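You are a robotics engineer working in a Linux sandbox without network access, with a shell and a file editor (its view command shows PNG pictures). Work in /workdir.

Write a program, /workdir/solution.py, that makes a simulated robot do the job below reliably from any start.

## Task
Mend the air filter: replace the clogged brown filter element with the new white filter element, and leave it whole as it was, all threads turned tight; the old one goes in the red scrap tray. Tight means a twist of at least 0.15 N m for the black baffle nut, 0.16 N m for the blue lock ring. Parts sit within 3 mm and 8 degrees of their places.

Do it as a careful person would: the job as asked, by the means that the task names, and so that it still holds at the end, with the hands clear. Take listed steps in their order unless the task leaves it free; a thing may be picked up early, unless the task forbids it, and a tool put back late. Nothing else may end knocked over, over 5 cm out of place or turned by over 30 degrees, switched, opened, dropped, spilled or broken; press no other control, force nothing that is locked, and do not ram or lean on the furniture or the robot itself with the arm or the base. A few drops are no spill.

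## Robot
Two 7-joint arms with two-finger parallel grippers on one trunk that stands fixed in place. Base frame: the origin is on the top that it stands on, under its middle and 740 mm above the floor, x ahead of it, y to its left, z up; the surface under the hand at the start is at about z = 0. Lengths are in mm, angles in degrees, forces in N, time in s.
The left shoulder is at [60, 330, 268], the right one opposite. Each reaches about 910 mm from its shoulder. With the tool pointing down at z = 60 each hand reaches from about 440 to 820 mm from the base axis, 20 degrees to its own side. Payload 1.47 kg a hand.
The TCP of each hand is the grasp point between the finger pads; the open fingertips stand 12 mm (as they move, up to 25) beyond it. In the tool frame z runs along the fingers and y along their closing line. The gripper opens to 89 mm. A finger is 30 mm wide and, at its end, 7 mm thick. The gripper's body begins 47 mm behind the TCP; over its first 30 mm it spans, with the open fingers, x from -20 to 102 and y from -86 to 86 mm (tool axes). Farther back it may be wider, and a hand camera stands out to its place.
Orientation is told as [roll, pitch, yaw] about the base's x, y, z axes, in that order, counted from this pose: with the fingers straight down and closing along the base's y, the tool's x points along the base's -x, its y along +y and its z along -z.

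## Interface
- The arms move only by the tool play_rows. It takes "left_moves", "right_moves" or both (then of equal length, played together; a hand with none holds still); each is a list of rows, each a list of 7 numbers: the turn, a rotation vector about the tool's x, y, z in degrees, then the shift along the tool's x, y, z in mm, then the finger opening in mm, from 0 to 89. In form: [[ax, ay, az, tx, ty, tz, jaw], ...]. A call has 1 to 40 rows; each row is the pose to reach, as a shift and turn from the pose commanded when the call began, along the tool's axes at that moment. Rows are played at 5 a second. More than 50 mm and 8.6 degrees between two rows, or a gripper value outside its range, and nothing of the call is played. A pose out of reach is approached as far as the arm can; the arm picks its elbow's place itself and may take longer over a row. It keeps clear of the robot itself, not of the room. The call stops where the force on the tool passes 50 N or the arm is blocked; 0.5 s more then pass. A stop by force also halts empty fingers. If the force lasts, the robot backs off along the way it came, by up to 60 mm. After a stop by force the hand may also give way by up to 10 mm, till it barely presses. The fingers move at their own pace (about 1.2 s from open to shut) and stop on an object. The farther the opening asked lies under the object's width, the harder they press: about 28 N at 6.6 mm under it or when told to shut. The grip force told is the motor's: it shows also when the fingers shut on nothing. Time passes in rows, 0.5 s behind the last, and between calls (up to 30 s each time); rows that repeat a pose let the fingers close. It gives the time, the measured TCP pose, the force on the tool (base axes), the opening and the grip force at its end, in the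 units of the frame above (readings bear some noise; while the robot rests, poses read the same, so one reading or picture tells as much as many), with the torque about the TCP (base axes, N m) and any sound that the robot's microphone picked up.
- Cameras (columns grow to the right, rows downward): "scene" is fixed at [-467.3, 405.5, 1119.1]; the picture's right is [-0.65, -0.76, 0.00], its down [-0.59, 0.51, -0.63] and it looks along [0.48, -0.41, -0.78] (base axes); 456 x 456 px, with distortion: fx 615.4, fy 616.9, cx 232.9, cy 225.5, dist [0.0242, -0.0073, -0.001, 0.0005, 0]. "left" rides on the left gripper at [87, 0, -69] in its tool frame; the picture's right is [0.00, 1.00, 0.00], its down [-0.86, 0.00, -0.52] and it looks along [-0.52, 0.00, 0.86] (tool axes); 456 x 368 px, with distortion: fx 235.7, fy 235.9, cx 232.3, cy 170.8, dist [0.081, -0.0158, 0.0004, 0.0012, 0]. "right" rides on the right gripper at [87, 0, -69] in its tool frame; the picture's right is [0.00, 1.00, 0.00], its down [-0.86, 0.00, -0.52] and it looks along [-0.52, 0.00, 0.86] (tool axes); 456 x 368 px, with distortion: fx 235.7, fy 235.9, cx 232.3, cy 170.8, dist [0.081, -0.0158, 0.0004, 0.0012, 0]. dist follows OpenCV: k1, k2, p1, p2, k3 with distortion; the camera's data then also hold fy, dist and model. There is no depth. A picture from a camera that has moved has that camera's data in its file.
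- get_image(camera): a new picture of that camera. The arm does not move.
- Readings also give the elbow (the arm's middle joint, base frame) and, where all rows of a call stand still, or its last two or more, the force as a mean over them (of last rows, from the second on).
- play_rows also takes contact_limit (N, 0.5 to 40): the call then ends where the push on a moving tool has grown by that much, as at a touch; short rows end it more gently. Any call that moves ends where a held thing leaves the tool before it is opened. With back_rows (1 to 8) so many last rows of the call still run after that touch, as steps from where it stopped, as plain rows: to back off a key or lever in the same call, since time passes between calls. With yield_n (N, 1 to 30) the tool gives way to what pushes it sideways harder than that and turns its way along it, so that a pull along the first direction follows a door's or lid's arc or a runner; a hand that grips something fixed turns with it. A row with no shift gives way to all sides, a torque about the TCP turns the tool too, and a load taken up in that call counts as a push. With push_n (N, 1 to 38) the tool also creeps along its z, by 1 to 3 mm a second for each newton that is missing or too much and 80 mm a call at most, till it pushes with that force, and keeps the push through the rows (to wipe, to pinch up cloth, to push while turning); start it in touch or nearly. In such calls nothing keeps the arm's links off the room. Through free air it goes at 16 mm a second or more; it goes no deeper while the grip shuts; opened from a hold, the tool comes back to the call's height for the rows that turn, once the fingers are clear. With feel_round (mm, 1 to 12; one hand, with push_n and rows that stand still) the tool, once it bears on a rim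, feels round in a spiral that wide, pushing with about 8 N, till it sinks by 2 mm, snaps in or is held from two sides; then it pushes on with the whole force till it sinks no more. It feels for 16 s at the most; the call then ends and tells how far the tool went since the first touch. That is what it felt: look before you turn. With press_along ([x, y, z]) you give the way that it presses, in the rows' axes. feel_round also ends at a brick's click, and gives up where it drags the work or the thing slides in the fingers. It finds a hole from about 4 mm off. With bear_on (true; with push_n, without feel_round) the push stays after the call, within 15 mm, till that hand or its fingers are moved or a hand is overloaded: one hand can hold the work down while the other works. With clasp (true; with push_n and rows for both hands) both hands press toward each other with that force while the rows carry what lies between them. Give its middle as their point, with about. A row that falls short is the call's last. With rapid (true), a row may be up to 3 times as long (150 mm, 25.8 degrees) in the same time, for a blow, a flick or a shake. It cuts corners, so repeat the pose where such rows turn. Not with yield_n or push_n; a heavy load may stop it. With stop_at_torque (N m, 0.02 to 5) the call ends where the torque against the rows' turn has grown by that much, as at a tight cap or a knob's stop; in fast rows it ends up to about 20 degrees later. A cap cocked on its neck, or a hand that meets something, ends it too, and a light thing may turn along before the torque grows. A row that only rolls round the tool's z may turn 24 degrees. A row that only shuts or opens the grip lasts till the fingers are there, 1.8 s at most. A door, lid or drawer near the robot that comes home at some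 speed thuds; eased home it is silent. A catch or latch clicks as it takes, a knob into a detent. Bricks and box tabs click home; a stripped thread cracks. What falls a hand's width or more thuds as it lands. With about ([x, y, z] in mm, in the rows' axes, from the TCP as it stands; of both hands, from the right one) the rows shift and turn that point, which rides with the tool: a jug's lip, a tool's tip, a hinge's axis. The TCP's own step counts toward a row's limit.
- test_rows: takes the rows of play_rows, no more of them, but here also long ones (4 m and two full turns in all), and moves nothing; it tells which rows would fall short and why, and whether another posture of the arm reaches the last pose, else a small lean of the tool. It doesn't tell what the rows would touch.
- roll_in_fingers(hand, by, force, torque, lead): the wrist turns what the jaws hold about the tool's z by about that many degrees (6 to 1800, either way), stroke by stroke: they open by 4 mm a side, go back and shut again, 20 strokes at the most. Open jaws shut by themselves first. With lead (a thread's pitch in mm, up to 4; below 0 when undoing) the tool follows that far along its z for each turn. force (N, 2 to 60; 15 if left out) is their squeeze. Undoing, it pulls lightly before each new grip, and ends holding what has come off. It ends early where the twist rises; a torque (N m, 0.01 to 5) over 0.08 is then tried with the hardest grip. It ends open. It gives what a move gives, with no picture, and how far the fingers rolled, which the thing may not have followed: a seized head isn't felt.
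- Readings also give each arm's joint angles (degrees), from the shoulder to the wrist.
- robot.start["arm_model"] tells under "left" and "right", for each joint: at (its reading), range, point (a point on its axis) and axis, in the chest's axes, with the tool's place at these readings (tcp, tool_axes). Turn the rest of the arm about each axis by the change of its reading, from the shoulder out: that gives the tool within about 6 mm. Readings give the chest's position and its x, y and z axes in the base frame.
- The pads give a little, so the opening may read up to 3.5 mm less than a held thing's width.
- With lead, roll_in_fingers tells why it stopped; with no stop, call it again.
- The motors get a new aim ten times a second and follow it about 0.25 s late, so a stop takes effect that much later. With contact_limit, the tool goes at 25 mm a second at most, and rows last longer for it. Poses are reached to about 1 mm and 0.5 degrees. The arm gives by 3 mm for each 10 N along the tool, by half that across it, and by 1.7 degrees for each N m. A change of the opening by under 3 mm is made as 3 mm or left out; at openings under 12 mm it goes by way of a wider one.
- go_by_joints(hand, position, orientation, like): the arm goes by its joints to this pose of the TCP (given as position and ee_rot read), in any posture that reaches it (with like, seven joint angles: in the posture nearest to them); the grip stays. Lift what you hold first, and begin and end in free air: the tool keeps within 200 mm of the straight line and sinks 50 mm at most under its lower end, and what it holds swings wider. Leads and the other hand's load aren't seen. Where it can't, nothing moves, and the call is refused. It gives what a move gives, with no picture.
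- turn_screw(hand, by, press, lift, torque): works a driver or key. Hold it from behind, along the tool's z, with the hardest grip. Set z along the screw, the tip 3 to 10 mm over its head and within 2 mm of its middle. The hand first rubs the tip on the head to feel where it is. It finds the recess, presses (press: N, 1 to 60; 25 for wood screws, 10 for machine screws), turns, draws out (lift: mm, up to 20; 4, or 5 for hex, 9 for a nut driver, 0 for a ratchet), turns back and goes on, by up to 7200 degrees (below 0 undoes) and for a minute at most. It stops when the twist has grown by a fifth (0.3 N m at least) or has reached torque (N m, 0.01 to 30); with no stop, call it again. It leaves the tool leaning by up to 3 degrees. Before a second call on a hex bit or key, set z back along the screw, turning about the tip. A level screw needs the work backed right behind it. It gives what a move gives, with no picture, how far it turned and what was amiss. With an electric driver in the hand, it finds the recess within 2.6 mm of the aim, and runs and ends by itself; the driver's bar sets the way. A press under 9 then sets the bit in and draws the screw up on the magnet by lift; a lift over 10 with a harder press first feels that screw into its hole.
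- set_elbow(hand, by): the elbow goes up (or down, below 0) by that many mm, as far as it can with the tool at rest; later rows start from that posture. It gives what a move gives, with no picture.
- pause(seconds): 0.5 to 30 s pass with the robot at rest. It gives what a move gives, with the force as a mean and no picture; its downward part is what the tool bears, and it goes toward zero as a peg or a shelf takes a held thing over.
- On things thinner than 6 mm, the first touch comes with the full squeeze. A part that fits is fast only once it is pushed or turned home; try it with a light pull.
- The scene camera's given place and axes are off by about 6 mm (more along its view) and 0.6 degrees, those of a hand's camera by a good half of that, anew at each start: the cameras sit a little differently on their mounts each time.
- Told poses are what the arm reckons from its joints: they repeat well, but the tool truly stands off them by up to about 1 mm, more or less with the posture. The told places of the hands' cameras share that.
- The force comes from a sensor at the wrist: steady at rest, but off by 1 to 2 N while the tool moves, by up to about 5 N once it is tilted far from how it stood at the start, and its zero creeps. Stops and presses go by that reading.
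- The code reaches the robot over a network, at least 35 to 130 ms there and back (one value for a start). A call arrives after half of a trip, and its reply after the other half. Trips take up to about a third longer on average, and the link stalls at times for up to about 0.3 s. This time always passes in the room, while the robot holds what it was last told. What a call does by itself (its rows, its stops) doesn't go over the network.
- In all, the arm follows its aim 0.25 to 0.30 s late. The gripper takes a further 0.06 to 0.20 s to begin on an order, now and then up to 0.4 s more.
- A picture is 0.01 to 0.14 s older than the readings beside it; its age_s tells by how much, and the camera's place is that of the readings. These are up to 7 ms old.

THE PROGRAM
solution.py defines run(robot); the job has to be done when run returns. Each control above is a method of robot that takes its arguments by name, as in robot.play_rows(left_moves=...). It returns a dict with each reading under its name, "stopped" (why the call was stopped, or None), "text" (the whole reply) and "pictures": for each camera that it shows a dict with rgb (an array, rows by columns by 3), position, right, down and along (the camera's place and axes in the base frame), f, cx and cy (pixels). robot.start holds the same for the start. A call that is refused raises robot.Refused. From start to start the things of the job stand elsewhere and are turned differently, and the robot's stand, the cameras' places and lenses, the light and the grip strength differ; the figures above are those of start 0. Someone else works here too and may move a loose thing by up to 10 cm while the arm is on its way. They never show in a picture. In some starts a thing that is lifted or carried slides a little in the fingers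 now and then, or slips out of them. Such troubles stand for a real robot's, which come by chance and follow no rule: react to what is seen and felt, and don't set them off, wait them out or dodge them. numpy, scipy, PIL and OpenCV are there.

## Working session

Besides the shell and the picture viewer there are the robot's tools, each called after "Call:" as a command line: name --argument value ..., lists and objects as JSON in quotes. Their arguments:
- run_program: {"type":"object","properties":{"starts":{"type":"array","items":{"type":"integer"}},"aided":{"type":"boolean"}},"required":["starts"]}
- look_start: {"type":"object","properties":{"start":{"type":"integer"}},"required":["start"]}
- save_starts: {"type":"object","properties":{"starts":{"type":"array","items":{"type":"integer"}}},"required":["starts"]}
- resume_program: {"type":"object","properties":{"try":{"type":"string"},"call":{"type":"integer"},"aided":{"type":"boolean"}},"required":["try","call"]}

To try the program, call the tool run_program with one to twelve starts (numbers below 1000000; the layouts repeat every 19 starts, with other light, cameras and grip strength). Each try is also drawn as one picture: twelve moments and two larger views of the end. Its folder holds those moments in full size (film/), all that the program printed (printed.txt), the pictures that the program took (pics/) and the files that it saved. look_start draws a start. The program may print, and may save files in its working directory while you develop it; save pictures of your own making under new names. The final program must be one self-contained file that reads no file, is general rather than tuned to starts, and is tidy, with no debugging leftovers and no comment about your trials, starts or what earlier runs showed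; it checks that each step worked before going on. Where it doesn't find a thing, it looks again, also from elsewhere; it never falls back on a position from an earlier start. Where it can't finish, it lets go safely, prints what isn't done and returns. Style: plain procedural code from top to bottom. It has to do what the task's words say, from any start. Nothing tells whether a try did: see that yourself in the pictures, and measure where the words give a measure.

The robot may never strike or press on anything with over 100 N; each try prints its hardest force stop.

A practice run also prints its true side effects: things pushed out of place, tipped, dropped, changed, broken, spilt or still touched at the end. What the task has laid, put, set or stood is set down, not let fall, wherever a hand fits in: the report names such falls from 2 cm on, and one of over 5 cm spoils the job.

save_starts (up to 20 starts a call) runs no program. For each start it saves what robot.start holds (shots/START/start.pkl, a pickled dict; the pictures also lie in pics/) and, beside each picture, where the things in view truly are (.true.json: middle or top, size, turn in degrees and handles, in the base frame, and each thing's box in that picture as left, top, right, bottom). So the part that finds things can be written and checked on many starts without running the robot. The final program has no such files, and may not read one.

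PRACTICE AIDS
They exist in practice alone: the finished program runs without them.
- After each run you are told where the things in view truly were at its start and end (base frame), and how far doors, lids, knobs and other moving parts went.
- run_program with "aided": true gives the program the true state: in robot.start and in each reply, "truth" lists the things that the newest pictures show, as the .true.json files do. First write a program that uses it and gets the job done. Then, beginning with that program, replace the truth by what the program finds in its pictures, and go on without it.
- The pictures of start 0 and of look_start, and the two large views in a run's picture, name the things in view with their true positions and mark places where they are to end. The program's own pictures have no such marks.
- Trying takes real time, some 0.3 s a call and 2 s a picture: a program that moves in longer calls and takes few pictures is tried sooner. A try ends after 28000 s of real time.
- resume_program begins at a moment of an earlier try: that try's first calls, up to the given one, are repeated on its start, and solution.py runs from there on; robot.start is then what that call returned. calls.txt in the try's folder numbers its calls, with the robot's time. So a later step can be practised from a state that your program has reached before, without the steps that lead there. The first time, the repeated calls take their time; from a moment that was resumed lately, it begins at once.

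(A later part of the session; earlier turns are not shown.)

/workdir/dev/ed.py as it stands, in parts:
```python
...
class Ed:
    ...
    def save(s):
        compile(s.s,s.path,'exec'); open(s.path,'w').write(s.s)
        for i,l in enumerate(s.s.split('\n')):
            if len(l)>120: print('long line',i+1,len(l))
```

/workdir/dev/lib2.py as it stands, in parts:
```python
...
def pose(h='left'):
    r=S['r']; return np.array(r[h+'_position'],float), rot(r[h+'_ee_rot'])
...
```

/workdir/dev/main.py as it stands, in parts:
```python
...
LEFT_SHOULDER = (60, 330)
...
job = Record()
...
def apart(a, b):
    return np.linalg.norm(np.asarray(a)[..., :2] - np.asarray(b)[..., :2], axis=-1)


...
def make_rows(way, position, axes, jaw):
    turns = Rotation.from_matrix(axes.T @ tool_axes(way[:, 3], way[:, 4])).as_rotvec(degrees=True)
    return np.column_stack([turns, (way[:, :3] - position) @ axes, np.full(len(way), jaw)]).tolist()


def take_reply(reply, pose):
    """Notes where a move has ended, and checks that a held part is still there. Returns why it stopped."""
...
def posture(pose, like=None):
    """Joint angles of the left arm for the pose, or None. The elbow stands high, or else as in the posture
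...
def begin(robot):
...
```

```bash
cd /workdir && sed -n 860,1320p dev/main.py
```

```text
    grips = []
    for yaw in heading + np.arange(-360, 540, 90 if tilt < 135 else 15):
        facing = -direction(yaw) @ direction(heading) if tilt < 135 else 1
        by_ends = abs(facing) < 0.5
        if not -60 < yaw < 300 or by_ends and part not in (OLD, NEW):
            continue
        for pitch in (-30, -20, 0, 20):
            turn = min(tilt, STEEPEST_PITCH - pitch) if facing > 0.5 and pitch <= 0 and part is not OLD else 0
            place = foot + (part.waist if turn or part.height > 50 else part.height / 2) * axis
            fingertips = 24.7 * np.cos(np.radians(pitch)) + 15 * np.sin(np.radians(abs(pitch)))
            height = max(fingertips + 2.5 + TRAY.floor * in_tray(place), place[2] + 10)
            grips.append(Record(pose=pose_of(at(place, height), yaw, pitch), pitch=pitch + turn,
                                width=part.height if by_ends else part.width, cost=15 - 0.15 * turn))
    return grips


def choose_grip(part):
    """The best way to take the part that leaves the hand enough room."""
    if on_filter(part):
        return Record(pose=pose_of(part.foot + part.grip * UP, WORK_YAW), width=part.width, pitch=0.0)
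    grips = standing_grips(part) if tilt_of(part.axis) < 10 else fallen_grips(part, part.foot, part.axis)
    if part is NEW and tilt_of(part.axis) >= 10:
        grips += fallen_grips(part, part.foot + part.height * part.axis, -part.axis)
    costs = []
    for grip in grips:
        way_down = np.array([raised(grip.pose, up) for up in (60, 30, 0)])
        costs.append(grip.cost + crowding(clearance(way_down, opening_for(part, grip.width), part).min(), 18))
    return grips[best_pose(np.array([grip.pose for grip in grips]), costs)]


def height_over(part):
    """The height of the TCP at which the fingers are clear of the part."""
    return part.foot[2] + extent(part, part.axis)[1] + 42


def hover_over(part):
    """Brings the open hand over the part and centres it there. Returns the grip."""
    for _ in range(6):
        if part.foot is None:
            locate(part)
        grip, foot = choose_grip(part), part.foot
        above = raised(grip.pose, height_over(part) - grip.pose[2])
        set_jaw(opening_for(part, grip.width))
        travel(above)
        if on_filter(part):
            move(raised(above, -5))
            return grip
        if see_again(part, look(), 16):
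            move(raised(above, -5) + pose_of(part.foot - foot, 0))
            if see_again(part, look(), 2):
                grip.pose = grip.pose + pose_of(part.foot - foot, 0)
                return grip
    raise Trouble(f"the {part.name} does not stay where I see it")


def held_foot():
    position, axes = read_pose()
    return position + axes @ job.held.foot


def seen_slide():
    """How far a picture shows the held part to be further out along the fingers than was thought."""
    views, foot, axes = [look()], held_foot(), read_pose()[1]
    axis, (_, across, along) = axes @ job.held.axis, axes.T
    section = section_of(job.held.part, foot, axis)
    guess = best_shift(views, section, foot, axis, np.arange(-10, slack(job.held.part), 0.5)[:, None] * along)
    fit = fit_outline(views, section, guess, np.array([0.5 * across, 3 * along]))
    return (fit.foot - foot) @ along - job.held.bias if fit.score > 0.35 else 0.0


def check_grip():
    """Allows for it where the held part has slid between the fingers."""
    slide = seen_slide()
    if abs(slide) > 0.8:
        job.held.foot[2] += slide


def let_go():
    """Opens the fingers and draws them up off the part."""
    held, part = job.held, job.held.part
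    part.foot = part.last_place = held_foot()
    part.axis = UP if held.upright else read_pose()[1] @ held.axis
    job.held = None
    set_jaw(opening_for(part, held.width))
    move(raised(job.pose, height_over(part) - job.pose[2]), 10)


def pick_up(part):
    """Takes the part as it rests, and lifts it off the filter or the table."""
    grip = hover_over(part)
    seated, foot = on_filter(part), part.foot
    if feel(grip.pose, 5, 5):
        move(raised(job.pose, 1))
    if job.pose[2] > grip.pose[2] + 6 or not squeeze(grip.width):
        part.foot, part.last_place = None, foot
        raise Trouble(f"the fingers did not get hold of the {part.name}")
    position, axes = read_pose()
    axis = part.axis @ tool_axes(*grip.pose[3:])
    middle = (middle_of(part, foot, part.axis) - position) @ axes * [1, 0, 1]
    job.held = Record(part=part, foot=middle - part.height / 2 * axis, axis=axis, upright=tilt_of(part.axis) < 10,
                      width=grip.width, pitch=grip.pitch, bias=0.0)
    job.held.bias = seen_slide()
    part.foot = None
    if seated and part.home is None:
        part.home = held_foot()
    gripping = job.pose
    if feel(raised(gripping, (part.entry - foot[2] if seated else 10) + 5), 5, 10):
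        follow(line(job.pose, gripping, 5))
        let_go()
        if seated and part.thread:
            free_from_catch(part.thread)
        raise Trouble(f"the {part.name} did not come off")


# ------------------------------------------------------------------------------------------------ placing parts

def holding_pose(place, yaw):
    """The pose in which the held part rests on that place."""
    held = job.held
    axes = tool_axes(yaw, held.pitch)
    axis = axes @ held.axis
    foot = place + at(-held.part.height / 2 * axis, extent(held.part, axis)[0])
    return pose_of(foot - axes @ held.foot, yaw, held.pitch)


def lower_onto(place, yaw):
    """Lowers the held part till it rests on the place, and lets it go."""
    travel(holding_pose(place + slack(job.held.part) * UP, yaw))
    check_grip()
    resting = holding_pose(place, yaw)
    if not feel(raised(resting, -10), 1.5, 3) or job.pose[2] > resting[2] + 14:
        raise Trouble(f"the {job.held.part.name} did not come down where I expected")
    let_go()


def free_spot(part):
    """A place on bare table for the held part, near the filter but clear of the work to come, and a yaw."""
    places = np.array([(x, y, 0) for x in range(140, 480, 15) for y in range(-130, 330, 15)], float)
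    things = obstacles()
    gaps = np.minimum((apart(places[:, None], things) - things[:, 2]).min(1), room_at(places)) - part.radius
    costs = 0.1 * apart(places, job.axis) + 2 * np.maximum((45 if job.held.upright else 75) - gaps, 0)
    costs += 0.3 * np.maximum(340 - apart(places, LEFT_SHOULDER), 0)
    for place, distance in ((job.axis, 150), (TRAY.middle, 140), (NEW.foot, 130)):
        if place is not None:
            costs += np.maximum(distance - apart(places, place), 0) * part.height / 60
    yaws = (WORK_YAW, 250, 275, 200, 180, 50, 20)
    poses = np.vstack([holding_pose(np.zeros(3), yaw) + np.pad(places, ((0, 0), (0, 2))) for yaw in yaws])
    gaps = clearance(poses, opening_for(part, job.held.width))
    costs = np.tile(costs, len(yaws)) + 2 * crowding(gaps, 25) + 0.1 * abs(poses[:, 3] - WORK_YAW)
    best = best_pose(poses, costs + 0.8 * cramp(poses))
    return places[best % len(places)], poses[best, 3]


def take(part):
    """Gets the part into the hand, upright. One that has fallen over is first stood up on a free spot."""
    for _ in range(6):
        if not job.held:
            if part.thread and on_filter(part):
                unscrew(part.thread)
            pick_up(part)
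        if job.held.upright:
            return
        lower_onto(*free_spot(part))
        part.foot = None
    raise Trouble(f"the {part.name} does not stand up")


def set_aside(part):
    take(part)
    lower_onto(*free_spot(part))
    if not see_again(part, look(), 10):
        raise Trouble(f"the {part.name} does not stand where I put it")


def scrap(part):
    """Lays the part in the tray, unless it has come down there by itself, and checks that it is inside."""
    if not job.held:
        if part.foot is None:
            locate(part)
        if not in_tray(middle_of(part, part.foot, part.axis)):
            pick_up(part)
    if job.held:
        find_tray()
        poses = np.array([holding_pose(TRAY.middle, yaw) for yaw in range(0, 270, 15)])
        gaps = clearance(poses, opening_for(part, job.held.width), without=TRAY)
        best = best_pose(poses, crowding(gaps, 25) + 0.02 * abs(poses[:, 3] - job.pose[3]))
        lower_onto(TRAY.middle, poses[best, 3])
    if not see_again(part, find_tray(), 25) or not in_tray(middle_of(part, part.foot, part.axis)):
        raise Trouble(f"the {part.name} is not in the tray")


def seen_height(part):
    """The height of the part's foot on the filter's axis as a picture shows it, or None."""
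    views, foot = [look()], at(job.axis, part.seat)
    section = section_of(part, foot)
    guess = best_shift(views, section, foot, UP, np.arange(-8, 14, 0.5)[:, None] * UP)
    fit = fit_outline(views, section, guess, np.diag([0.3, 0.5, 3]))
    return fit.foot[2] if fit.score > 0.42 else None


def check_seat(part):
    """Checks that the part is down in its seat; if one picture does not show it, those from other sides may."""
    for count in range(3):
        if count:
            overlook(job.axis, height_over(part) + 30, 45)
        height = seen_height(part)
        if height is not None and height < part.seat + 3.5:
            part.foot = at(job.axis, part.seat)
            return
    part.foot = None
    raise Trouble(f"the {part.name} is not down in its seat")


def insert(part):
    """Lowers the part into its seat. Each time it bears on a rim, the place of the touch and the sideways
    push tell more about where the way in lies."""
    take(part)
    seat = at((OLD if part is NEW else part).home, part.seat)
    travel(holding_pose(at(seat, part.entry + slack(part)), WORK_YAW))
    check_grip()
    rest = read_force()
    offsets = square_grid(6, 0.25)
    belief = 1 / (1 + (offsets ** 2).sum(1) / 1.5) ** 2
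    lets_in = apart(offsets[:, None], offsets) < 0.9
    rim, near_home = part.entry, 0
    for _ in range(16):
        aim = seat + offsets[(lets_in @ belief).argmax()]
        move(holding_pose(at(aim, held_foot()[2] - 1), WORK_YAW))
        feel(holding_pose(aim - 8 * UP, WORK_YAW), 1.2, 3)
        push = (read_force() - rest) * [1, 1, 0]
        check_grip()
        foot = held_foot()
        near_home += foot[2] < part.seat + 4
        if foot[2] < part.seat + 1.3 or near_home == 3:
            let_go()
            check_seat(part)
            return
        towards = offsets - (at(foot, part.seat) - seat)
        if foot[2] < rim - 8:
            rim = foot[2]
            belief = np.sqrt(belief / belief.max()) / (1 + (towards ** 2).sum(1) / 3) ** 2
        belief = belief * (1.1 - np.exp(-(apart(towards, (0, 0)) / 0.9) ** 4))
        belief = belief * np.exp(min(np.linalg.norm(push), 2) * unit(towards) @ unit(push))
        move(raised(job.pose, 6), 3)
    lower_onto(*free_spot(part))
    raise Trouble(f"the {part.name} does not go into its seat")


# ------------------------------------------------------------------------------------------------ threads

def thread_pose(thread, yaw, undone):
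    """The pose that grips a thread's part when that is undone by so many degrees."""
    height = thread.height + thread.lead * np.clip(undone / 360, 0, thread.turns)
    return pose_of(at(job.axis, height) + thread.offset * direction(yaw), yaw, thread.pitch)


def thread_arc(thread, yaw, follows=True, turn=7.5):
    """The poses round the thread from the hand's yaw to that one, along the lead if the part follows."""
    yaws = np.linspace(job.pose[3], yaw, max(int(np.ceil(abs(yaw - job.pose[3]) / turn)), 1) + 1)[1:]
    return np.array([thread_pose(thread, yaw, thread.undone + follows * (yaw - job.pose[3])) for yaw in yaws])


def reach_for_thread(thread, yaw):
    pose = thread_pose(thread, yaw, thread.undone)
    travel(raised(pose, filter_top() + 45 - pose[2]))
    set_jaw(thread.width + 11)
    move(raised(job.pose, -5))
    if feel(pose, 5, 8):
        raise Trouble(f"the fingers do not get down to the {thread.name}")


def grip_thread(thread):
    if not squeeze(thread.width):
        raise Trouble(f"the fingers did not get hold of the {thread.name}")


def stroke(thread, way, **limits):
    """Grips the part, turns it along the way and lets it go. Returns True if a limit ended the stroke."""
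    start = job.pose[3]
    grip_thread(thread)
    stopped = follow(way, **limits)
    thread.undone += job.pose[3] - start
    set_jaw(thread.width + 11)
    return stopped


def swing_back(thread, yaw):
    follow(thread_arc(thread, yaw, follows=False))
    track(0.3)


def leave_thread():
    move(raised(job.pose, filter_top() + 45 - job.pose[2]), 15)


def unscrew(thread):
    """Undoes what is left of a thread, stroke by stroke, and a little more. Lifting the part is the check."""
    low, high = thread.yaws
    free = 360 * thread.turns + 45
    thread.undone = max(thread.undone, 0)
    if thread.undone > free - 60:
        return
    reach_for_thread(thread, low)
    for _ in range(int(free / (high - low)) + 6):
        stroke(thread, thread_arc(thread, min(high, low + free - thread.undone)), contact_limit=30)
        if thread.undone > free - 5:
            leave_thread()
            return
        swing_back(thread, low)
    raise Trouble(f"the {thread.name} does not turn")


def free_from_catch(thread):
    """A part that will not lift off has turns left, or is caught on the thread's start and has to be turned in
    a little before it can be undone."""
    low, high = thread.yaws
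    reach_for_thread(thread, high)
    stroke(thread, thread_arc(thread, low), stop_at_torque=thread.needed)
    leave_thread()
    thread.undone -= 300


def run_down(thread):
    """Turns the part on, stroke by stroke, till the twist rises."""
    low, high = thread.yaws
    thread.undone = 360 * thread.turns
    reach_for_thread(thread, high)
    stopped = False
    while not stopped and thread.undone > -900:
        way = thread_arc(thread, low, turn=7.5 if thread.undone > 200 else 3.0)
        stopped = stroke(thread, raised(way, -0.5), stop_at_torque=thread.aim)
        swing_back(thread, high)


def wrench(thread):
    """Turns the part on in small steps till the twist aimed at stands. Returns the highest twist at rest."""
    low, high = thread.yaws
    free, most = read_twist(), -ANY
    grip_thread(thread)
    for pose in thread_arc(thread, low, follows=False, turn=2.0):
        follow(np.array([pose] * 3))
        most = max(most, read_twist())
        if most - free > thread.aim:
            break
    set_jaw(thread.width + 11)
    twist = most - max(free, read_twist())
    swing_back(thread, high)
    return twist


def screw_on(part):
    """Sets the part on its thread and turns it tight. Checks both the number of turns and the twist."""
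    thread = part.thread
    insert(part)
    run_down(thread)
    if thread.undone > 180:
        raise Trouble(f"the {thread.name} jams before it is home")
    twist = 0
    for _ in range(5):
        twist = max(twist, wrench(thread))
        if twist > thread.needed + 0.05:
            break
    leave_thread()
    if twist < thread.needed + 0.02:
        raise Trouble(f"the {thread.name} does not get tight")
    print(f"The {thread.name} is tight at {twist:.2f} N m.")


# ------------------------------------------------------------------------------------------------ the job

def begin(robot):
    vars(job).update(robot=robot, reply=robot.start, pose=np.zeros(5), jaw=89.0, held=None, mount=np.zeros(6),
                     axis=None, room=np.full(MAP_POINTS.shape[:2], 500.0), lean=np.zeros(MAP_POINTS.shape[:2]),
                     tried_poses=[], attempt=0)
    for part in PARTS:
        vars(part).update(foot=None, axis=UP, last_place=None, home=None)
    RING_THREAD.undone = NUT_THREAD.undone = 0
    TRAY.middle = None
    adopt_measured_pose()


def back_off():
    """After a trouble: opens the fingers unless they carry a part, and rises clear."""
    if not job.held and job.reply["left_grasp_force"] > 3:
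        set_jaw(min(job.reply["left_gripper_width"] + 15, 89))
    move(raised(job.pose, np.clip(filter_top() + 60 - job.pose[2], 0, 60)), 10)


def carry_out(step, *things):
    """Does the step, and tries again after a trouble. Returns whether it worked."""
    job.tried_poses = []
    for attempt in range(ATTEMPTS):
        job.attempt = attempt
        try:
            if attempt:
                back_off()
            step(*things)
            return True
        except (Trouble, job.robot.Refused) as trouble:
            print(f"Trouble: {trouble}.")
    return False


def stand_down():
    """Sets down what the hand holds, and draws it clear of everything."""
    back_off()
    if job.held:
        lower_onto(*free_spot(job.held.part))
    overlook(job.pose, 260)


def run(robot):
    steps = [("move the right arm out of the way", put_right_arm_away),
             ("find the filter, the new element and the tray", find_things),
             ("unscrew the lock ring", unscrew, RING_THREAD),
             ("take off the bowl guard with the lock ring", set_aside, GUARD),
             ("take off the bowl", set_aside, BOWL),
             ("unscrew the baffle nut", unscrew, NUT_THREAD),
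             ("take off the baffle nut", set_aside, NUT),
             ("put the clogged element in the tray", scrap, OLD),
             ("fit the new element", insert, NEW),
             ("screw the baffle nut on tight", screw_on, NUT),
             ("fit the bowl", insert, BOWL),
             ("fit the bowl guard and screw the lock ring on tight", screw_on, GUARD)]
    begin(robot)
    while steps and carry_out(*steps[0][1:]):
        steps.pop(0)
    if not carry_out(stand_down):
        steps.append(("draw the hand clear",))
    print("Not done: " + "; ".join(step[0] for step in steps) + "." if steps else "The filter is mended.")
```

```bash
cd /workdir && cat dev/g.sh mk.sh mkexp.sh; cat dev/e19.py; cat dev/shim.py; ls runs | tail -20; cat runs/041_start7/printed.txt | cut -c1-400 | tail -30
```

```text
#!/bin/sh
# usage: g.sh run from to : key lines of a log
awk -v a=$2 -v b=$3 'NR>=a&&NR<=b{print NR": "$0}' runs/$1/log.txt | grep -E '^[0-9]+: *(< (locate|choose_grip|free_spot|see_again|best_rest)|! (travel|pick_up|locate|lower_onto|hover_over)|SLIP|#.*stopped)' | sed 's/  */ /g' | cut -c1-${4:-200}
#!/bin/sh
cd /workdir; cat dev/main.py dev/shim.py > solution.py; python3 -m py_compile solution.py; python3 -m pyflakes dev/main.py 2>/dev/null
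#!/bin/sh
cd /workdir; cat dev/main.py dev/shim.py $1 > solution.py; python3 -m py_compile solution.py
def _run(robot):
    begin(robot); job.axis=np.array([190.26,-169.38,0]); set_filter_axis(job.axis); GUARD.foot=np.array([290,-55.,0]); BOWL.foot=np.array([457,141.,0]); job.jaw=49.6
    job.pose[3]=225
    th=NUT_THREAD; th.undone=360*th.turns
    def tr(tag):
        look(); t=[t for t in _D.truth if 'nut' in t['name']][0]; print(tag,job.pose.round(1),read_force(),read_twist(),t['yaw'],t['foot_top_z'])
    reach_for_thread(th,230); grip_thread(th); tr('gripped')
    # turn back without pull, then with a pull
    for k in range(3):
        follow(np.array([job.pose+[0,0,0,4,0]]*3)); tr('ccw')
    for k in range(3):
        follow(np.array([job.pose+[0,0,1.2,0,0]]*3)); tr('pull')
    follow(np.array([job.pose+[0,0,0,4,0]]*3)); tr('ccw')
    follow(np.array([job.pose+[0,0,0,4,0]]*3)); tr('ccw')
    set_jaw(41); move(thread_pose(th,250,th.undone)); grip_thread(th)
    for d in (15,30,60):
        follow(line(job.pose,job.pose-[0,0,0,d,0])); tr('cw %d'%d)
        follow(line(job.pose,job.pose+[0,0,0,d+6,0])); tr('back')
        p=job.pose.copy()
        s=feel(raised(job.pose,6),2,8); tr('lift %s'%s)
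        if not s: return
        set_jaw(41); move(thread_pose(th,250,th.undone)); grip_thread(th)


# ==== development shim ====
import pickle as _pickle, traceback as _tb
_D = Record(n=0, calls=0, depth=0, truth=None, log=None, stack=[])
np.set_printoptions(precision=2, suppress=True, linewidth=220)
def _say(*a):
    print('  ' * len(_D.stack) + ' '.join(str(x) for x in a), file=_D.log, flush=True)
def _fmt(x):
    if isinstance(x, Record): return getattr(x, 'name', None) or (('view%d' % x.n) if hasattr(x, 'n') else '{' + ' '.join(k + '=' + _fmt(v) for k, v in vars(x).items()) + '}')
    if callable(x): return x.__name__
    if isinstance(x, (tuple, list)): return '(' + ', '.join(_fmt(y) for y in x) + ')' if len(x) < 7 else '[..]'
    if isinstance(x, np.ndarray) and x.size > 8: return 'arr'
    if isinstance(x, float): return '%.2f' % x
    return str(x)
_NAMES = {'bowl guard': 'guard', 'filter bowl': 'clear', 'baffle nut': 'nut', 'clogged element': 'brown', 'new element': 'white'}
def _truth(key):
    for t in _D.truth or []:
        if key in t['name']: return [t.get('centre'), t.get('tilt'), t.get('foot_top_z')]
_MODEL = {'left': {'at': [48.73, 4.29, 0.27, 94.34, -0.04, 81.35, -131.01], 'range': [[-175.0, 175.0], [-116.0, 118.0], [-175.0, 175.0], [-3.0, 181.0], [-175.0, 175.0], [-95.0, 178.0], [-175.0, 175.0]], 'point': [[60.0, 330.0, 0.0], [60.0, 330.0, 0.0], [74.5, 313.5, 292.2], [108.8, 274.0, 288.3], [338.6, 9.7, 313.5], [338.6, 9.7, 313.5], [388.5, -47.7, 216.5]], 'axis': [[0.0, 0.0, -1.0], [0.7516, 0.6596, 0.0], [-0.0494, 0.0563, -0.9972], [0.7547, 0.656, -0.0004], [-0.6486, 0.7462, 0.1502], [0.7548, 0.656, 0.0004], [-0.0005, -0.0001, 1.0]], 'slides': [False, False, False, False, False, False, False], 'tcp': [388.6, -47.7, 66.7], 'tool_axes': [[-1.0, 0.0003,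 -0.0005], [0.0003, 1.0, 0.0001], [0.0005, 0.0001, -1.0]]}, 'right': {'at': [-66.19, -20.6, 34.08, 109.85, 11.39, 87.49, 145.66], 'range': [[-175.0, 175.0], [-116.0, 118.0], [-175.0, 175.0], [-3.0, 181.0], [-175.0, 175.0], [-95.0, 178.0], [-175.0, 175.0]], 'point': [[60.0, -330.0, 0.0], [60.0, -330.0, 0.0], [18.4, -235.7, 274.3], [61.7, -261.0, 289.6], [355.6, -443.4, 350.5], [355.6, -443.4, 350.5], [418.3, -486.3, 253.5]], 'axis': [[0.0, 0.0, 1.0], [0.9149, 0.4037, 0.0], [-0.1421, 0.322, 0.936], [0.5461, 0.8142, -0.1972], [0.8247, -0.5638, -0.0437], [0.5644, 0.8255, 0.0002], [0.0002, 0.0001, -1.0]], 'slides': [False, False, False, False, False, False, False], 'tcp': [418.4, -486.2, 103.7], 'tool_axes': [[-1.0, 0.0003, -0.0002], [0.0003, 1.0, 0.0001], [0.0002, 0.0001, -1.0]]}}
class _Proxy:
    def __init__(s, robot): s.r = robot; s.start = dict({'arm_model': _MODEL}, **robot.start); s.Refused = robot.Refused
    def __getattr__(s, name):
        def call(**kw):
            r = getattr(s.r, name)(**kw); _D.calls += 1
            if name == 'get_image':
                _D.n += 1; _D.truth = r.get('truth')
                _pickle.dump({'pic': r['pictures']['left'], 'r': {k: v for k, v in job.reply.items() if k not in ('pictures', 'truth')}, 'truth': _D.truth, 'mount': job.mount, 'axis': job.axis,
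                              'held': job.held and dict(vars(job.held), part=job.held.part.name), 'stack': list(_D.stack), 'undone': RING_THREAD.undone, 'feet': {p.name: p.foot for p in PARTS}, 'tray': (TRAY.middle, getattr(TRAY, 'corners', None))}, open('%03d_%s.pkl' % (_D.n, _D.stack[-1].split()[0] if _D.stack else ''), 'wb'))
                _say('#%d picture %d' % (_D.calls, _D.n))
            elif name == 'test_rows':
                if 'every row is in reach' not in r['text']: _say('#%d test:' % _D.calls, r['text'][:160].replace('\n', ' '))
            else:
                extra = ' / '.join(l for l in r['text'].split('\n') if not l.startswith(('left_', 'right_', 'time_s', 'chest', 'left joints', 'right joints', 'head pan')))
                rows = kw.get('left_moves') or []
                _say('#%d' % _D.calls, name[:4], len(rows), 't', r['time_s'], r['left_position'], r['left_ee_rot'], 'F', r['left_contact_force'], 'T', r['left_torque'], 'w', r['left_gripper_width'], r['left_grasp_force'], 'E', r['left_elbow'], extra[:150])
            return r
        return call
def _wrap(name):
    f = globals().get(name)
    if f is None: return
    def g(*a, **k):
        if name != 'fit_resting': _say('>', name, *[_fmt(x) for x in a])
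        _D.stack.append(name + ' ' + ' '.join(_fmt(x) for x in a if isinstance(x, Record) and hasattr(x, 'name')))
        try: r = f(*a, **k)
        except Trouble as e:
            _D.stack.pop(); _say('!', name, e); raise
        except job.robot.Refused as e:
            _D.stack.pop(); _say('!', name, 'REFUSED', e); raise
        _D.stack.pop(); more = ''
        part = next((x for x in a if isinstance(x, Record) and hasattr(x, 'section')), job.held and job.held.part)
        if name in ('spot_standing', 'seen_slide', 'insert', 'scrap', 'best_rest', 'locate', 'seen_height', 'see_again') and part: more = 'TRUTH %s' % _truth(_NAMES[part.name])
        if name in ('see_again', 'locate') and part.foot is not None: more += ' mid %s tilt %.0f' % (middle_of(part, part.foot, part.axis), tilt_of(part.axis))
        if name == 'seen_slide': more += ' held %s %.1f foot %s' % (job.held.foot, job.held.pitch, held_foot())
        if name in ('spot_tray', 'scrap'): more += ' TRAY %s %s' % (TRAY.middle, _truth('tray'))
        if name == 'screw_on': more = 'TRUTH ring %s nut %s' % (_truth('ring'), _truth('nut'))
        if name == 'calibrate': more = 'axis %s mount %s TRUTH %s' % (job.axis, job.mount, _truth('ring'))
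        if name == 'fit_resting' and not (_D.stack and _D.stack[-1].startswith('see_again')): return r
        if r is not None or more: _say('<', name, _fmt(part) if part else '', _fmt(r), more)
        return r
    g.__name__ = name; globals()[name] = g
for _n in ('survey calibrate unscrew screw_on take pick_up hover_over choose_grip seen_slide locate best_rest spot_standing spot_tray free_spot set_aside scrap insert lower_onto let_go travel seen_height see_again fit_resting wrench run_down free_from_catch back_off stand_down').split(): _wrap(_n)
_look = look
def look():
    v = _look(); v.n = _D.n; return v
_run = run
def run(robot):
    _D.log = open('log.txt', 'w'); _D.n = _D.calls = 0; _D.stack = []
    try: _run(_Proxy(robot))
    except Exception:
        _say(_tb.format_exc()); print(_tb.format_exc()[-600:])
039_start1
039_start2
039_start3
039_start4
039_start5
039_start6
040_start1
040_start2
040_start3
040_start4
040_start5
040_start6
041_start10
041_start11
041_start12
041_start4
041_start5
041_start7
041_start8
041_start9
slip filter bowl [ 140. -169.  208.]
Trouble: the filter bowl slipped out of the fingers.
slip baffle nut [ 140. -169.  141.]
Trouble: the baffle nut slipped out of the fingers.
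Trouble: the baffle nut did not come off.
slip clogged element [177. -36. 194.]
Trouble: the clogged element slipped out of the fingers.
Trouble: there is no way to [ 199. -364.  141.].
Trouble: there is no way to [ 199. -364.  141.].
Trouble: there is no way to [ 199. -364.  141.].
Trouble: there is no way to [ 199. -364.  141.].
Trouble: there is no way to [ 199. -364.  141.].
Trouble: there is no way to [ 199. -364.  141.].
Trouble: there is no way to [ 199. -364.  141.].
Not done: fit the new element; screw the baffle nut on tight; fit the bowl; fit the bowl guard and screw the lock ring on tight.
```

```bash
cd /workdir && grep -n "insert new" runs/041_start7/log.txt | head -3; n=$(grep -n "insert new" runs/041_start7/log.txt | head -1 | cut -d: -f1); sed -n "$n,+70p" runs/041_start7/log.txt | cut -c1-260; ls runs/041_start7 | head -80 | tr '\n' ' '; ls runs/041_start7/film
```

```text
596:> insert new element
680:> insert new element
730:> insert new element
> insert new element
  > take new element
    > pick_up new element
      > hover_over new element
        > choose_grip new element
        < choose_grip new element {pose=[ 175.99 -290.09   43.59  225.    -15.  ] width=24.60 pitch=-15 cost=7.50} 
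        #375 play 1 t 657.6 [211.3, 109.5, 225.5] [0.0, -0.2, 29.9] F [-0.6, -0.2, -0.1] T [0.03, -0.09, 0.02] w 44.5 0.1 E [-146.9, 342.1, 482.0] 
        > travel [ 175.99 -290.09   78.    225.    -15.  ]
          #376 go_b 0 t 659.0 [207.5, 59.0, 214.8] [0.0, -1.7, 54.4] F [-0.7, 0.1, 0.2] T [-0.01, -0.1, 0.02] w 44.5 0.0 E [-120.9, 327.0, 504.1] 
          #377 go_b 0 t 660.5 [202.5, 9.5, 203.8] [-0.1, -4.0, 78.8] F [-0.7, -0.1, 0.1] T [0.02, -0.1, 0.01] w 44.5 0.0 E [-41.1, 330.0, 547.8] 
          #378 go_b 0 t 662.2 [197.8, -40.2, 193.4] [0.0, -5.7, 103.1] F [-0.7, -0.1, 0.2] T [0.01, -0.11, 0.0] w 44.5 0.2 E [38.9, 308.1, 564.0] 
          #379 go_b 0 t 663.7 [194.2, -90.6, 183.0] [-0.1, -7.5, 127.4] F [-0.6, 0.1, 0.2] T [0.0, -0.09, 0.0] w 44.5 0.1 E [85.8, 268.1, 558.1] 
          #380 go_b 0 t 665.4 [185.1, -190.3, 161.8] [0.0, -11.1, 176.1] F [-0.6, 0.3, 0.3] T [-0.04, -0.1, 0.03] w 44.5 0.1 E [121.8, 198.2, 527.0] 
          #381 go_b 0 t 667.1 [176.2, -290.2, 141.1] [0.1, -14.7, -134.9] F [-0.6, 0.0, 0.0] T [0.01, -0.09, 0.03] w 44.5 0.1 E [115.8, 144.8, 494.1] 
          #382 play 13 t 670.3 [176.0, -289.9, 77.7] [0.1, -14.8, -135.0] F [-0.3, 0.0, 0.3] T [0.02, -0.06, 0.02] w 44.5 0.1 E [122.0, 125.9, 475.0] 
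        #383 picture 38
        > see_again new element view38 16
          < fit_resting new element {foot=[ 157.46 -294.29    0.  ] axis=[0. 0. 1.] merit=-14.45 score=0.19} 
        < see_again new element False TRUTH [[199.0, -365.0, 18.0], 0, [0.0, 36.0]]
        > locate new element
          #384 play 1 t 672.0 [176.2, -290.0, 78.0] [0.1, -14.8, -135.0] F [-0.5, -0.1, 0.3] T [0.02, -0.07, 0.03] w 88.9 0.1 E [122.0, 125.9, 475.0] 
          > travel [ 173.79 -247.29  260.    225.      0.  ]
            #385 play 4 t 673.4 [176.1, -289.7, 141.1] [0.2, -14.8, -135.0] F [-0.4, 0.2, 0.0] T [-0.03, -0.05, 0.03] w 88.9 0.0 E [116.0, 144.8, 495.0] 
            #386 go_b 0 t 674.7 [174.1, -247.5, 260.3] [0.2, -0.2, -135.0] F [-0.9, 0.1, 0.0] T [0.0, -0.14, 0.02] w 88.9 0.0 E [99.1, 174.2, 519.2] 
          #387 picture 39
          > best_rest (view39) new element [..]
          < best_rest new element {foot=[ 198.35 -363.68    0.  ] axis=[0. 0. 1.] merit=36.42 score=0.67} TRUTH [[199.0, -365.0, 18.0], 0, [0.0, 36.0]]
          > travel [ 243.35 -318.68  166.    225.      0.  ]
            #388 go_b 0 t 677.1 [243.7, -318.6, 166.5] [0.0, -0.1, -135.0] F [-0.5, 0.0, 0.1] T [0.0, -0.08, 0.01] w 88.9 0.1 E [135.2, 94.0, 432.9] 
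          #389 picture 40
          > travel [ 243.35 -318.68  146.    135.      0.  ]
            #390 go_b 0 t 680.5 [243.8, -318.6, 145.6] [-0.1, -0.2, 134.9] F [-0.7, -0.1, 0.1] T [0.02, -0.11, 0.02] w 88.9 0.2 E [134.0, 90.9, 430.0] 
          #391 picture 41
          > best_rest (view40, view41) new element [..]
          < best_rest new element {foot=[ 199.43 -364.26    0.  ] axis=[0. 0. 1.] merit=62.95 score=0.68} TRUTH [[199.0, -365.0, 18.0], 0, [0.0, 36.0]]
        < locate new element None TRUTH [[199.0, -365.0, 18.0], 0, [0.0, 36.0]] mid [ 199.43 -364.26   18.  ] tilt 0
        > choose_grip new element
        < choose_grip new element {pose=[ 199.43 -364.26   44.    225.      0.  ] width=24.60 pitch=0 cost=0.00} 
        #392 play 1 t 682.5 [243.7, -318.7, 145.7] [-0.1, -0.2, 135.0] F [-0.7, 0.2, 0.2] T [-0.03, -0.11, 0.03] w 43.9 0.0 E [134.0, 90.9, 430.0] 
        > travel [ 199.43 -364.26   78.    225.      0.  ]
          #393 go_b 0 t 684.3 [221.2, -341.8, 143.3] [0.1, -0.2, 179.9] F [-0.4, -0.2, 0.0] T [0.03, -0.06, 0.01] w 43.9 0.1 E [136.0, 77.1, 404.7] 
          #394 go_b 0 t 685.7 [219.3, -278.5, 144.3] [0.2, 0.2, 168.6] F [-0.6, 0.0, 0.3] T [0.02, -0.09, 0.01] w 43.9 0.0 E [144.9, 132.8, 474.0] 
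          #395 go_b 0 t 686.9 [215.3, -215.3, 145.5] [0.1, 0.1, 157.4] F [-0.1, -0.4, 0.6] T [0.07, -0.03, 0.01] w 43.9 0.1 E [147.2, 185.0, 513.0] 
          #396 go_b 0 t 688.0 [212.6, -152.5, 146.1] [0.2, 0.1, 146.2] F [-0.7, -0.1, 0.1] T [0.02, -0.13, 0.02] w 43.9 0.1 E [133.1, 235.2, 540.9] 
          #397 go_b 0 t 689.1 [210.7, -89.9, 145.8] [0.0, 0.2, 135.2] F [-0.8, 0.2, 0.4] T [-0.01, -0.13, 0.01] w 43.9 0.1 E [86.1, 275.0, 558.9] 
          #398 go_b 0 t 691.7 [210.3, -90.1, 141.9] [0.1, 0.1, -134.8] F [-0.5, 0.0, 0.2] T [0.0, -0.07, 0.01] w 43.9 0.1 E [88.3, 272.9, 559.0] 
          #399 go_b 0 t 692.8 [207.7, -158.7, 141.2] [-0.1, -0.2, -135.2] F [-0.9, 0.2, 0.0] T [-0.02, -0.14, 0.02] w 43.9 0.0 E [127.0, 226.0, 539.0] 
          #400 go_b 0 t 693.9 [204.1, -227.0, 140.6] [-0.1, -0.1, -135.2] F [-0.4, 0.0, -0.1] T [0.01, -0.05, 0.01] w 43.9 0.0 E [145.0, 175.1, 506.9] 
          #401 go_b 0 t 695.1 [202.1, -296.2, 141.0] [-0.1, -0.1, -135.2] F [-0.4, -0.3, 0.1] T [0.04, -0.05, 0.01] w 43.9 0.1 E [150.9, 120.9, 459.1] 
          #402 go_b 0 t 696.1 [201.4, -330.5, 141.6] [0.0, -0.2, -135.2] F [-0.7, 0.1, 0.3] T [-0.03, -0.11, 0.01] w 43.9 0.1 E [147.1, 92.0, 423.9] 
          #403 go_b 0 t 697.4 [206.4, -276.3, 141.8] [0.3, 0.0, -146.4] F [-0.7, 0.1, 0.6] T [-0.01, -0.12, 0.02] w 43.9 0.1 E [150.0, 136.8, 476.0] 
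          #404 go_b 0 t 698.5 [210.7, -222.5, 142.6] [-0.1, 0.1, -157.4] F [-0.8, -0.4, 0.0] T [0.02, -0.13, 0.01] w 43.9 0.0 E [146.1, 178.0, 509.2] 
          #405 go_b 0 t 700.0 [220.8, -115.1, 144.1] [0.0, -0.2, -179.9] F [-0.4, -0.2, 0.4] T [0.03, -0.06, 0.01] w 43.9 0.1 E [106.9, 254.9, 552.0] 
          #406 go_b 0 t 701.6 [230.6, -7.2, 144.4] [0.0, 0.2, 157.4] F [-0.6, -0.2, 0.1] T [0.03, -0.1, 0.01] w 43.9 0.0 E [26.1, 315.8, 563.0] 
          #407 go_b 0 t 703.2 [240.2, 100.3, 146.1] [0.0, 0.1, 135.1] F [-0.6, 0.0, 0.1] T [0.01, -0.1, 0.01] w 43.9 0.0 E [-79.0, 338.9, 531.0] 
          #408 go_b 0 t 705.8 [240.2, 99.8, 141.1] [0.0, 0.1, -134.9] F [-0.6, -0.2, 0.3] T [0.04, -0.09, 0.01] w 43.9 0.0 E [-76.9, 337.0, 532.0] 
          #409 go_b 0 t 707.1 [229.6, -16.6, 141.0] [-0.2, 0.3, -135.1] F [-0.4, 0.2, 0.0] T [0.0, -0.06, 0.01] w 43.9 0.1 E [37.0, 310.1, 564.0] 
          #410 go_b 0 t 708.4 [219.8, -132.5, 140.7] [-0.2, 0.1, -135.0] F [-0.6, -0.1, 0.3] T [0.01, -0.08, 0.02] w 43.9 0.0 E [114.0, 241.0, 547.0] 
          #411 go_b 0 t 709.7 [209.9, -247.7, 140.7] [0.0, 0.1, -134.9] F [-0.5, -0.2, 0.2] T [0.02, -0.08, 0.01] w 43.9 0.0 E [144.9, 156.9, 495.0] 
          #412 go_b 0 t 710.9 [204.9, -306.1, 141.3] [0.0, 0.0, -134.9] F [-0.5, 0.1, 0.0] T [0.0, -0.07, 0.01] w 43.9 0.0 E [147.1, 111.1, 450.0] 
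          #413 go_b 0 t 712.4 [213.7, -229.5, 142.4] [0.1, 0.0, -157.5] F [-0.6, 0.1, 0.2] T [-0.01, -0.09, 0.01] w 43.9 0.0 E [135.9, 170.1, 507.2] 
          #414 go_b 0 t 713.7 [222.1, -152.9, 143.8] [0.2, 0.2, -179.9] F [-0.4, 0.0, 0.2] T [0.01, -0.07, 0.01] w 43.9 0.0 E [115.2, 226.0, 542.0] 
          #415 go_b 0 t 715.7 [240.4, 0.7, 146.2] [0.0, -0.1, 135.0] F [-0.6, -0.6, 0.3] T [0.09, -0.1, 0.02] w 43.9 0.0 E [43.0, 327.0, 564.9] 
          #416 go_b 0 t 718.2 [239.9, 0.3, 141.6] [0.2, -0.1, -135.0] F [-0.6, -0.1, 0.4] T [0.02, -0.1, 0.01] w 43.9 0.1 E [41.1, 324.1, 564.9] 
          #417 go_b 0 t 719.4 [229.8, -91.4, 140.7] [0.0, 0.0, -135.2] F [-0.3, -0.2, 0.4] T [0.04, -0.04, 0.01] w 43.9 0.1 E [94.1, 267.0, 556.9] 
          #418 go_b 0 t 720.5 [220.2, -182.5, 141.5] [0.1, 0.0, -135.1] F [-0.6, -0.2, 0.5] T [0.03, -0.09, 0.01] w 43.9 0.0 E [123.8, 202.9, 529.9] 
          #419 go_b 0 t 721.7 [209.8, -273.2, 141.2] [0.1, 0.0, -135.2] F [-0.7, 0.1, 0.3] T [-0.01, -0.1, 0.0] w 43.9 0.0 E [139.0, 136.1, 479.0] 
          #420 go_b 0 t 722.8 [205.1, -318.4, 141.2] [0.1, 0.0, -135.1] F [-0.5, -0.1, 0.2] T [0.03, -0.07, 0.01] w 43.9 0.1 E [139.1, 99.9, 439.9] 
          #421 go_b 0 t 724.4 [233.4, -201.4, 142.3] [0.1, -0.2, -157.5] F [-0.5, -0.1, 0.3] T [0.02, -0.07, 0.01] w 43.9 0.1 E [134.9, 189.0, 519.0] 
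          #422 go_b 0 t 725.8 [262.6, -83.8, 143.9] [0.3, 0.0, -179.9] F [-0.7, 0.0, 0.0] T [0.01, -0.1, 0.01] w 43.9 0.1 E [99.0, 267.0, 555.9] 
          #423 go_b 0 t 727.4 [291.5, 32.9, 145.1] [0.1, 0.0, 157.3] F [-0.3, 0.0, 0.5] T [0.0, -0.06, 0.02] w 43.9 0.1 E [39.0, 320.1, 565.1] 
001_survey.pkl 002_survey.pkl 003_survey.pkl 004_calibrate.pkl 005_calibrate.pkl 006_calibrate.pkl 007_calibrate.pkl 008_calibrate.pkl 009_calibrate.pkl 010_seen_slide.pkl 011_seen_slide.pkl 012_set_aside.pkl 013_seen_slide.pkl 014_locate.pkl 015_locate.pkl 016_locate.pkl 017_seen_slide.pkl 018_seen_slide.pkl 019_set_aside.pkl 020_seen_slide.pkl 021_locate.pkl 022_locate.pkl 023_locate.pkl 024_seen_slide.pkl 025_seen_slide.pkl 026_seen_slide.pkl 027_set_aside.pkl 028_seen_slide.pkl 029_locate.pkl 030_locate.pkl 031_locate.pkl 032_hover_over.pkl 033_hover_over.pkl 034_seen_slide.pkl 035_scrap.pkl 036_seen_slide.pkl 037_scrap.pkl 038_hover_over.pkl 039_locate.pkl 040_locate.pkl 041_locate.pkl calls.txt film film.png log.txt pics printed.txt solution.py 00_0s.png
01_35s.png
02_74s.png
03_128s.png
04_186s.png
05_256s.png
06_356s.png
07_492s.png
08_639s.png
09_787s.png
10_921s.png
11_1055s.png
```

```bash
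cd /workdir && sed -n '390,400p' runs/041_start7/calls.txt | cut -c1-400; grep -n -i "refus" runs/041_start7/calls.txt | head -5 | cut -c1-500; python3 -c "
from PIL import Image
a=Image.open('runs/041_start7/film/08_639s.png'); b=Image.open('runs/041_start7/film/11_1055s.png'); print(a.size)
m=Image.new('RGB',(a.size[0]*2,a.size[1])); m.paste(a,(0,0)); m.paste(b,(a.size[0],0)); m.save('/tmp/m.png')"
```

```text
390 672.0 s play_rows
391 673.4 s play_rows
392 674.7 s go_by_joints
393 674.8 s get_image
394 677.1 s go_by_joints
395 677.2 s get_image
396 680.5 s go_by_joints
397 680.6 s get_image
398 682.5 s play_rows
399 684.3 s go_by_joints
400 685.7 s go_by_joints
(640, 400)
```

View /tmp/m.png

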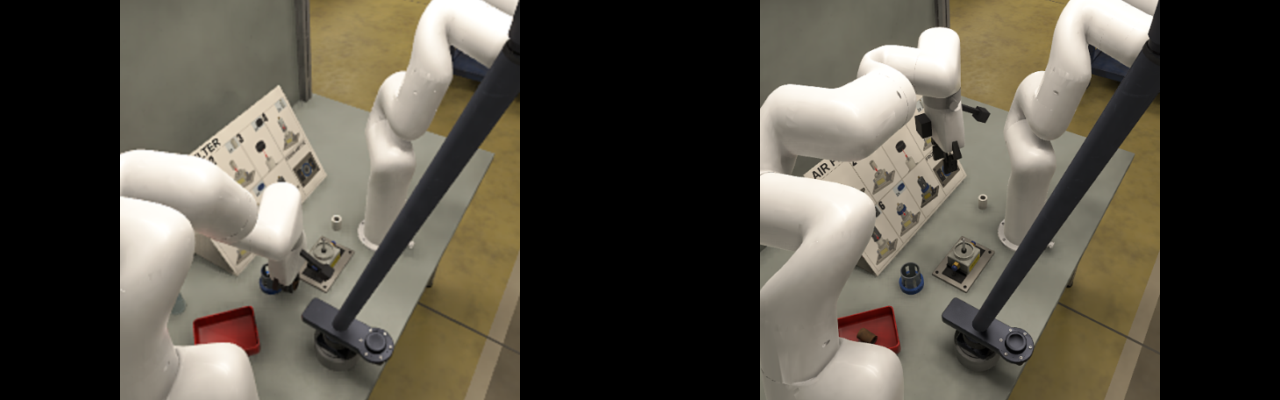

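```bash
cd /workdir && cat > dev/e20.py <<'EOF'
def _run(robot):
    begin(robot); job.jaw=44
    job.pose[3]%=360
    def go(p):
        p=np.array(p,float); j=posture(p)
        d=apart(p,LEFT_SHOULDER)
        rows=make_rows(p[None],job.position,job.axes,job.jaw)
        try: t=robot.test_rows(left_moves=rows)['text'].split('\n')[0][:260]
        except Exception as e: t='TR '+str(e)[:200]
        if j is None: print(p,round(d),'no posture |',t); return
        try:
            r=robot.go_by_joints(hand='left',position=p[:3].tolist(),like=j.tolist(),orientation=[0.,float(p[4]),float((p[3]+180)%360-180)])
            take_reply(r,p); print(p,round(d),'OK J4',j[3].round(),r['left_joint angles'][3],r['stopped'],'|',t)
        except robot.Refused as e: print(p,round(d),'J4',j[3].round(),'REF',str(e)[:200],'|',t)
    for p in [(221,-342,143,180,0),(210,-350,141,200,0),(199,-364,141,225,0),(199,-364,141,180,0),(199,-364,141,135,0),(199,-364,100,135,0),(199,-364,141,100,15),(199,-364,141,100,30),(199,-400,141,100,30),(199,-364,141,270,-15),(199,-364,141,260,-25),(199,-364,141,225,-25),(240,-300,180,225,0),(240,-340,180,225,0),(240,-355,180,225,0)]:
        go(p)
EOF
./mkexp.sh dev/e20.py
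```

```text
(no output)
```

Call:
resume_program --try "041_start7" --call 398

```text
start 7: the program ran to its end; ended at 698 s after 30 calls; force stops 0; side effects: none; picture: runs/042_start7/film.png
truly, at the start (base frame, mm): new white filter element middle [174.0, -289.0, 18.0], turned -33.0 degrees; clear filter bowl middle [140.0, -170.0, 95.0], turned -90.0 degrees; grey bowl guard middle [140.0, -170.0, 90.0], turned -90.0 degrees; black baffle nut middle [140.0, -170.0, 95.0], turned -90.0 degrees; blue lock ring middle [140.0, -170.0, 61.0], turned -90.0 degrees; scrap top [212.0, 109.0, 4.0], turned -132.0 degrees; leaflet middle [396.0, -236.0, 133.0], turned -90.0 degrees; red scrap tray middle [212.0, 109.0, 18.0], turned -132.0 degrees
truly, at the end (base frame, mm): new white filter element middle [199.0, -365.0, 18.0], turned -29.0 degrees; clear filter bowl middle [364.0, 109.0, 43.0], turned -102.0 degrees; grey bowl guard middle [215.0, -55.0, 29.0], turned -90.0 degrees; black baffle nut middle [439.0, 154.0, 7.0], turned -22.0 degrees; blue lock ring middle [216.0, -55.0, 8.0], turned -44.0 degrees; scrap top [212.0, 109.0, 4.0], turned -132.0 degrees; leaflet middle [396.0, -236.0, 133.0], turned -90.0 degrees
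 | left hand would fall short: row 1 (row 1: the arm would meet the other arm; short by 17.0 mm and 24.0 degrees; no clear posture reaches the last pose from here; it does with the tool turned by [-30.0, 0.0, 0.0] degrees about the base axes)
[ 199. -364.  141.  180.    0.] 708 J4 39.0 REF it found no way there; nothing moved | left hand would fall short: row 1 (row 1: the arm would meet the other arm; short by 18.0 mm and 0.0 degrees; no clear posture reaches the last pose from here; it does with the tool turned by [-30.0, 0.0, 0.0] degrees about the base axes)
[ 199. -364.  141.  135.    0.] 708 J4 38.0 REF it found no way there; nothing moved | left hand would fall short: row 1 (row 1: the arm would meet the other arm; short by 7.0 mm and 10.0 degrees; no clear posture reaches the last pose from here; it does with the tool turned by [-15.0, 0.0, 0.0] degrees about the base axes)
[ 199. -364.  100.  135.    0.] 708 J4 45.0 REF it found no way there; nothing moved | left hand would fall short: row 1 (row 1: the arm would meet the other arm; short by 10.0 mm and 9.0 degrees; no clear posture reaches the last pose from here; it does with the tool turned by [-15.0, 0.0, 0.0] degrees about the base axes)
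[ 199. -364.  141.  100.   15.] 708 J4 77.0 REF it found no way there; nothing moved | left hand would fall short: row 1 (row 1: the arm would meet the other arm; short by 2.0 mm and 5.0 degrees; another posture of the arm reaches the last pose)
[ 199. -364.  141.  100.   30.] 708 OK J4 96.0 96.7 None | every row is in reach
[ 199. -400.  141.  100.   30.] 743 J4 85.0 REF it found no way there; nothing moved | left hand would fall short: row 1 (row 1: the arm would meet the other arm; short by 12.0 mm and 0.0 degrees; no clear posture reaches the last pose from here; it does with the tool turned by [-15.0, -3.0, 0.0] degrees about the base axes)
[ 199. -364.  141.  270.  -15.] 708 OK J4 77.0 76.6 None | left hand would fall short: row 1 (row 1: the arm would meet the other arm; short by 0.0 mm and 128.0 degrees; another posture of the arm reaches the last pose)
[ 199. -364.  141.  260.  -25.] 708 OK J4 88.0 88.3 None | every row is in reach
[ 199. -364.  141.  225.  -25.] 708 OK J4 73.0 73.0 None | every row is in reach
[ 240. -300.  180.  225.    0.] 655 OK J4 68.0 68.2 None | every row is in reach
[ 240. -340.  180.  225.    0.] 694 OK J4 44.0 43.6 None | every row is in reach
[ 240. -355.  180.  225.    0.] 708 OK J4 23.0 27.3 None | every row is in reach
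```

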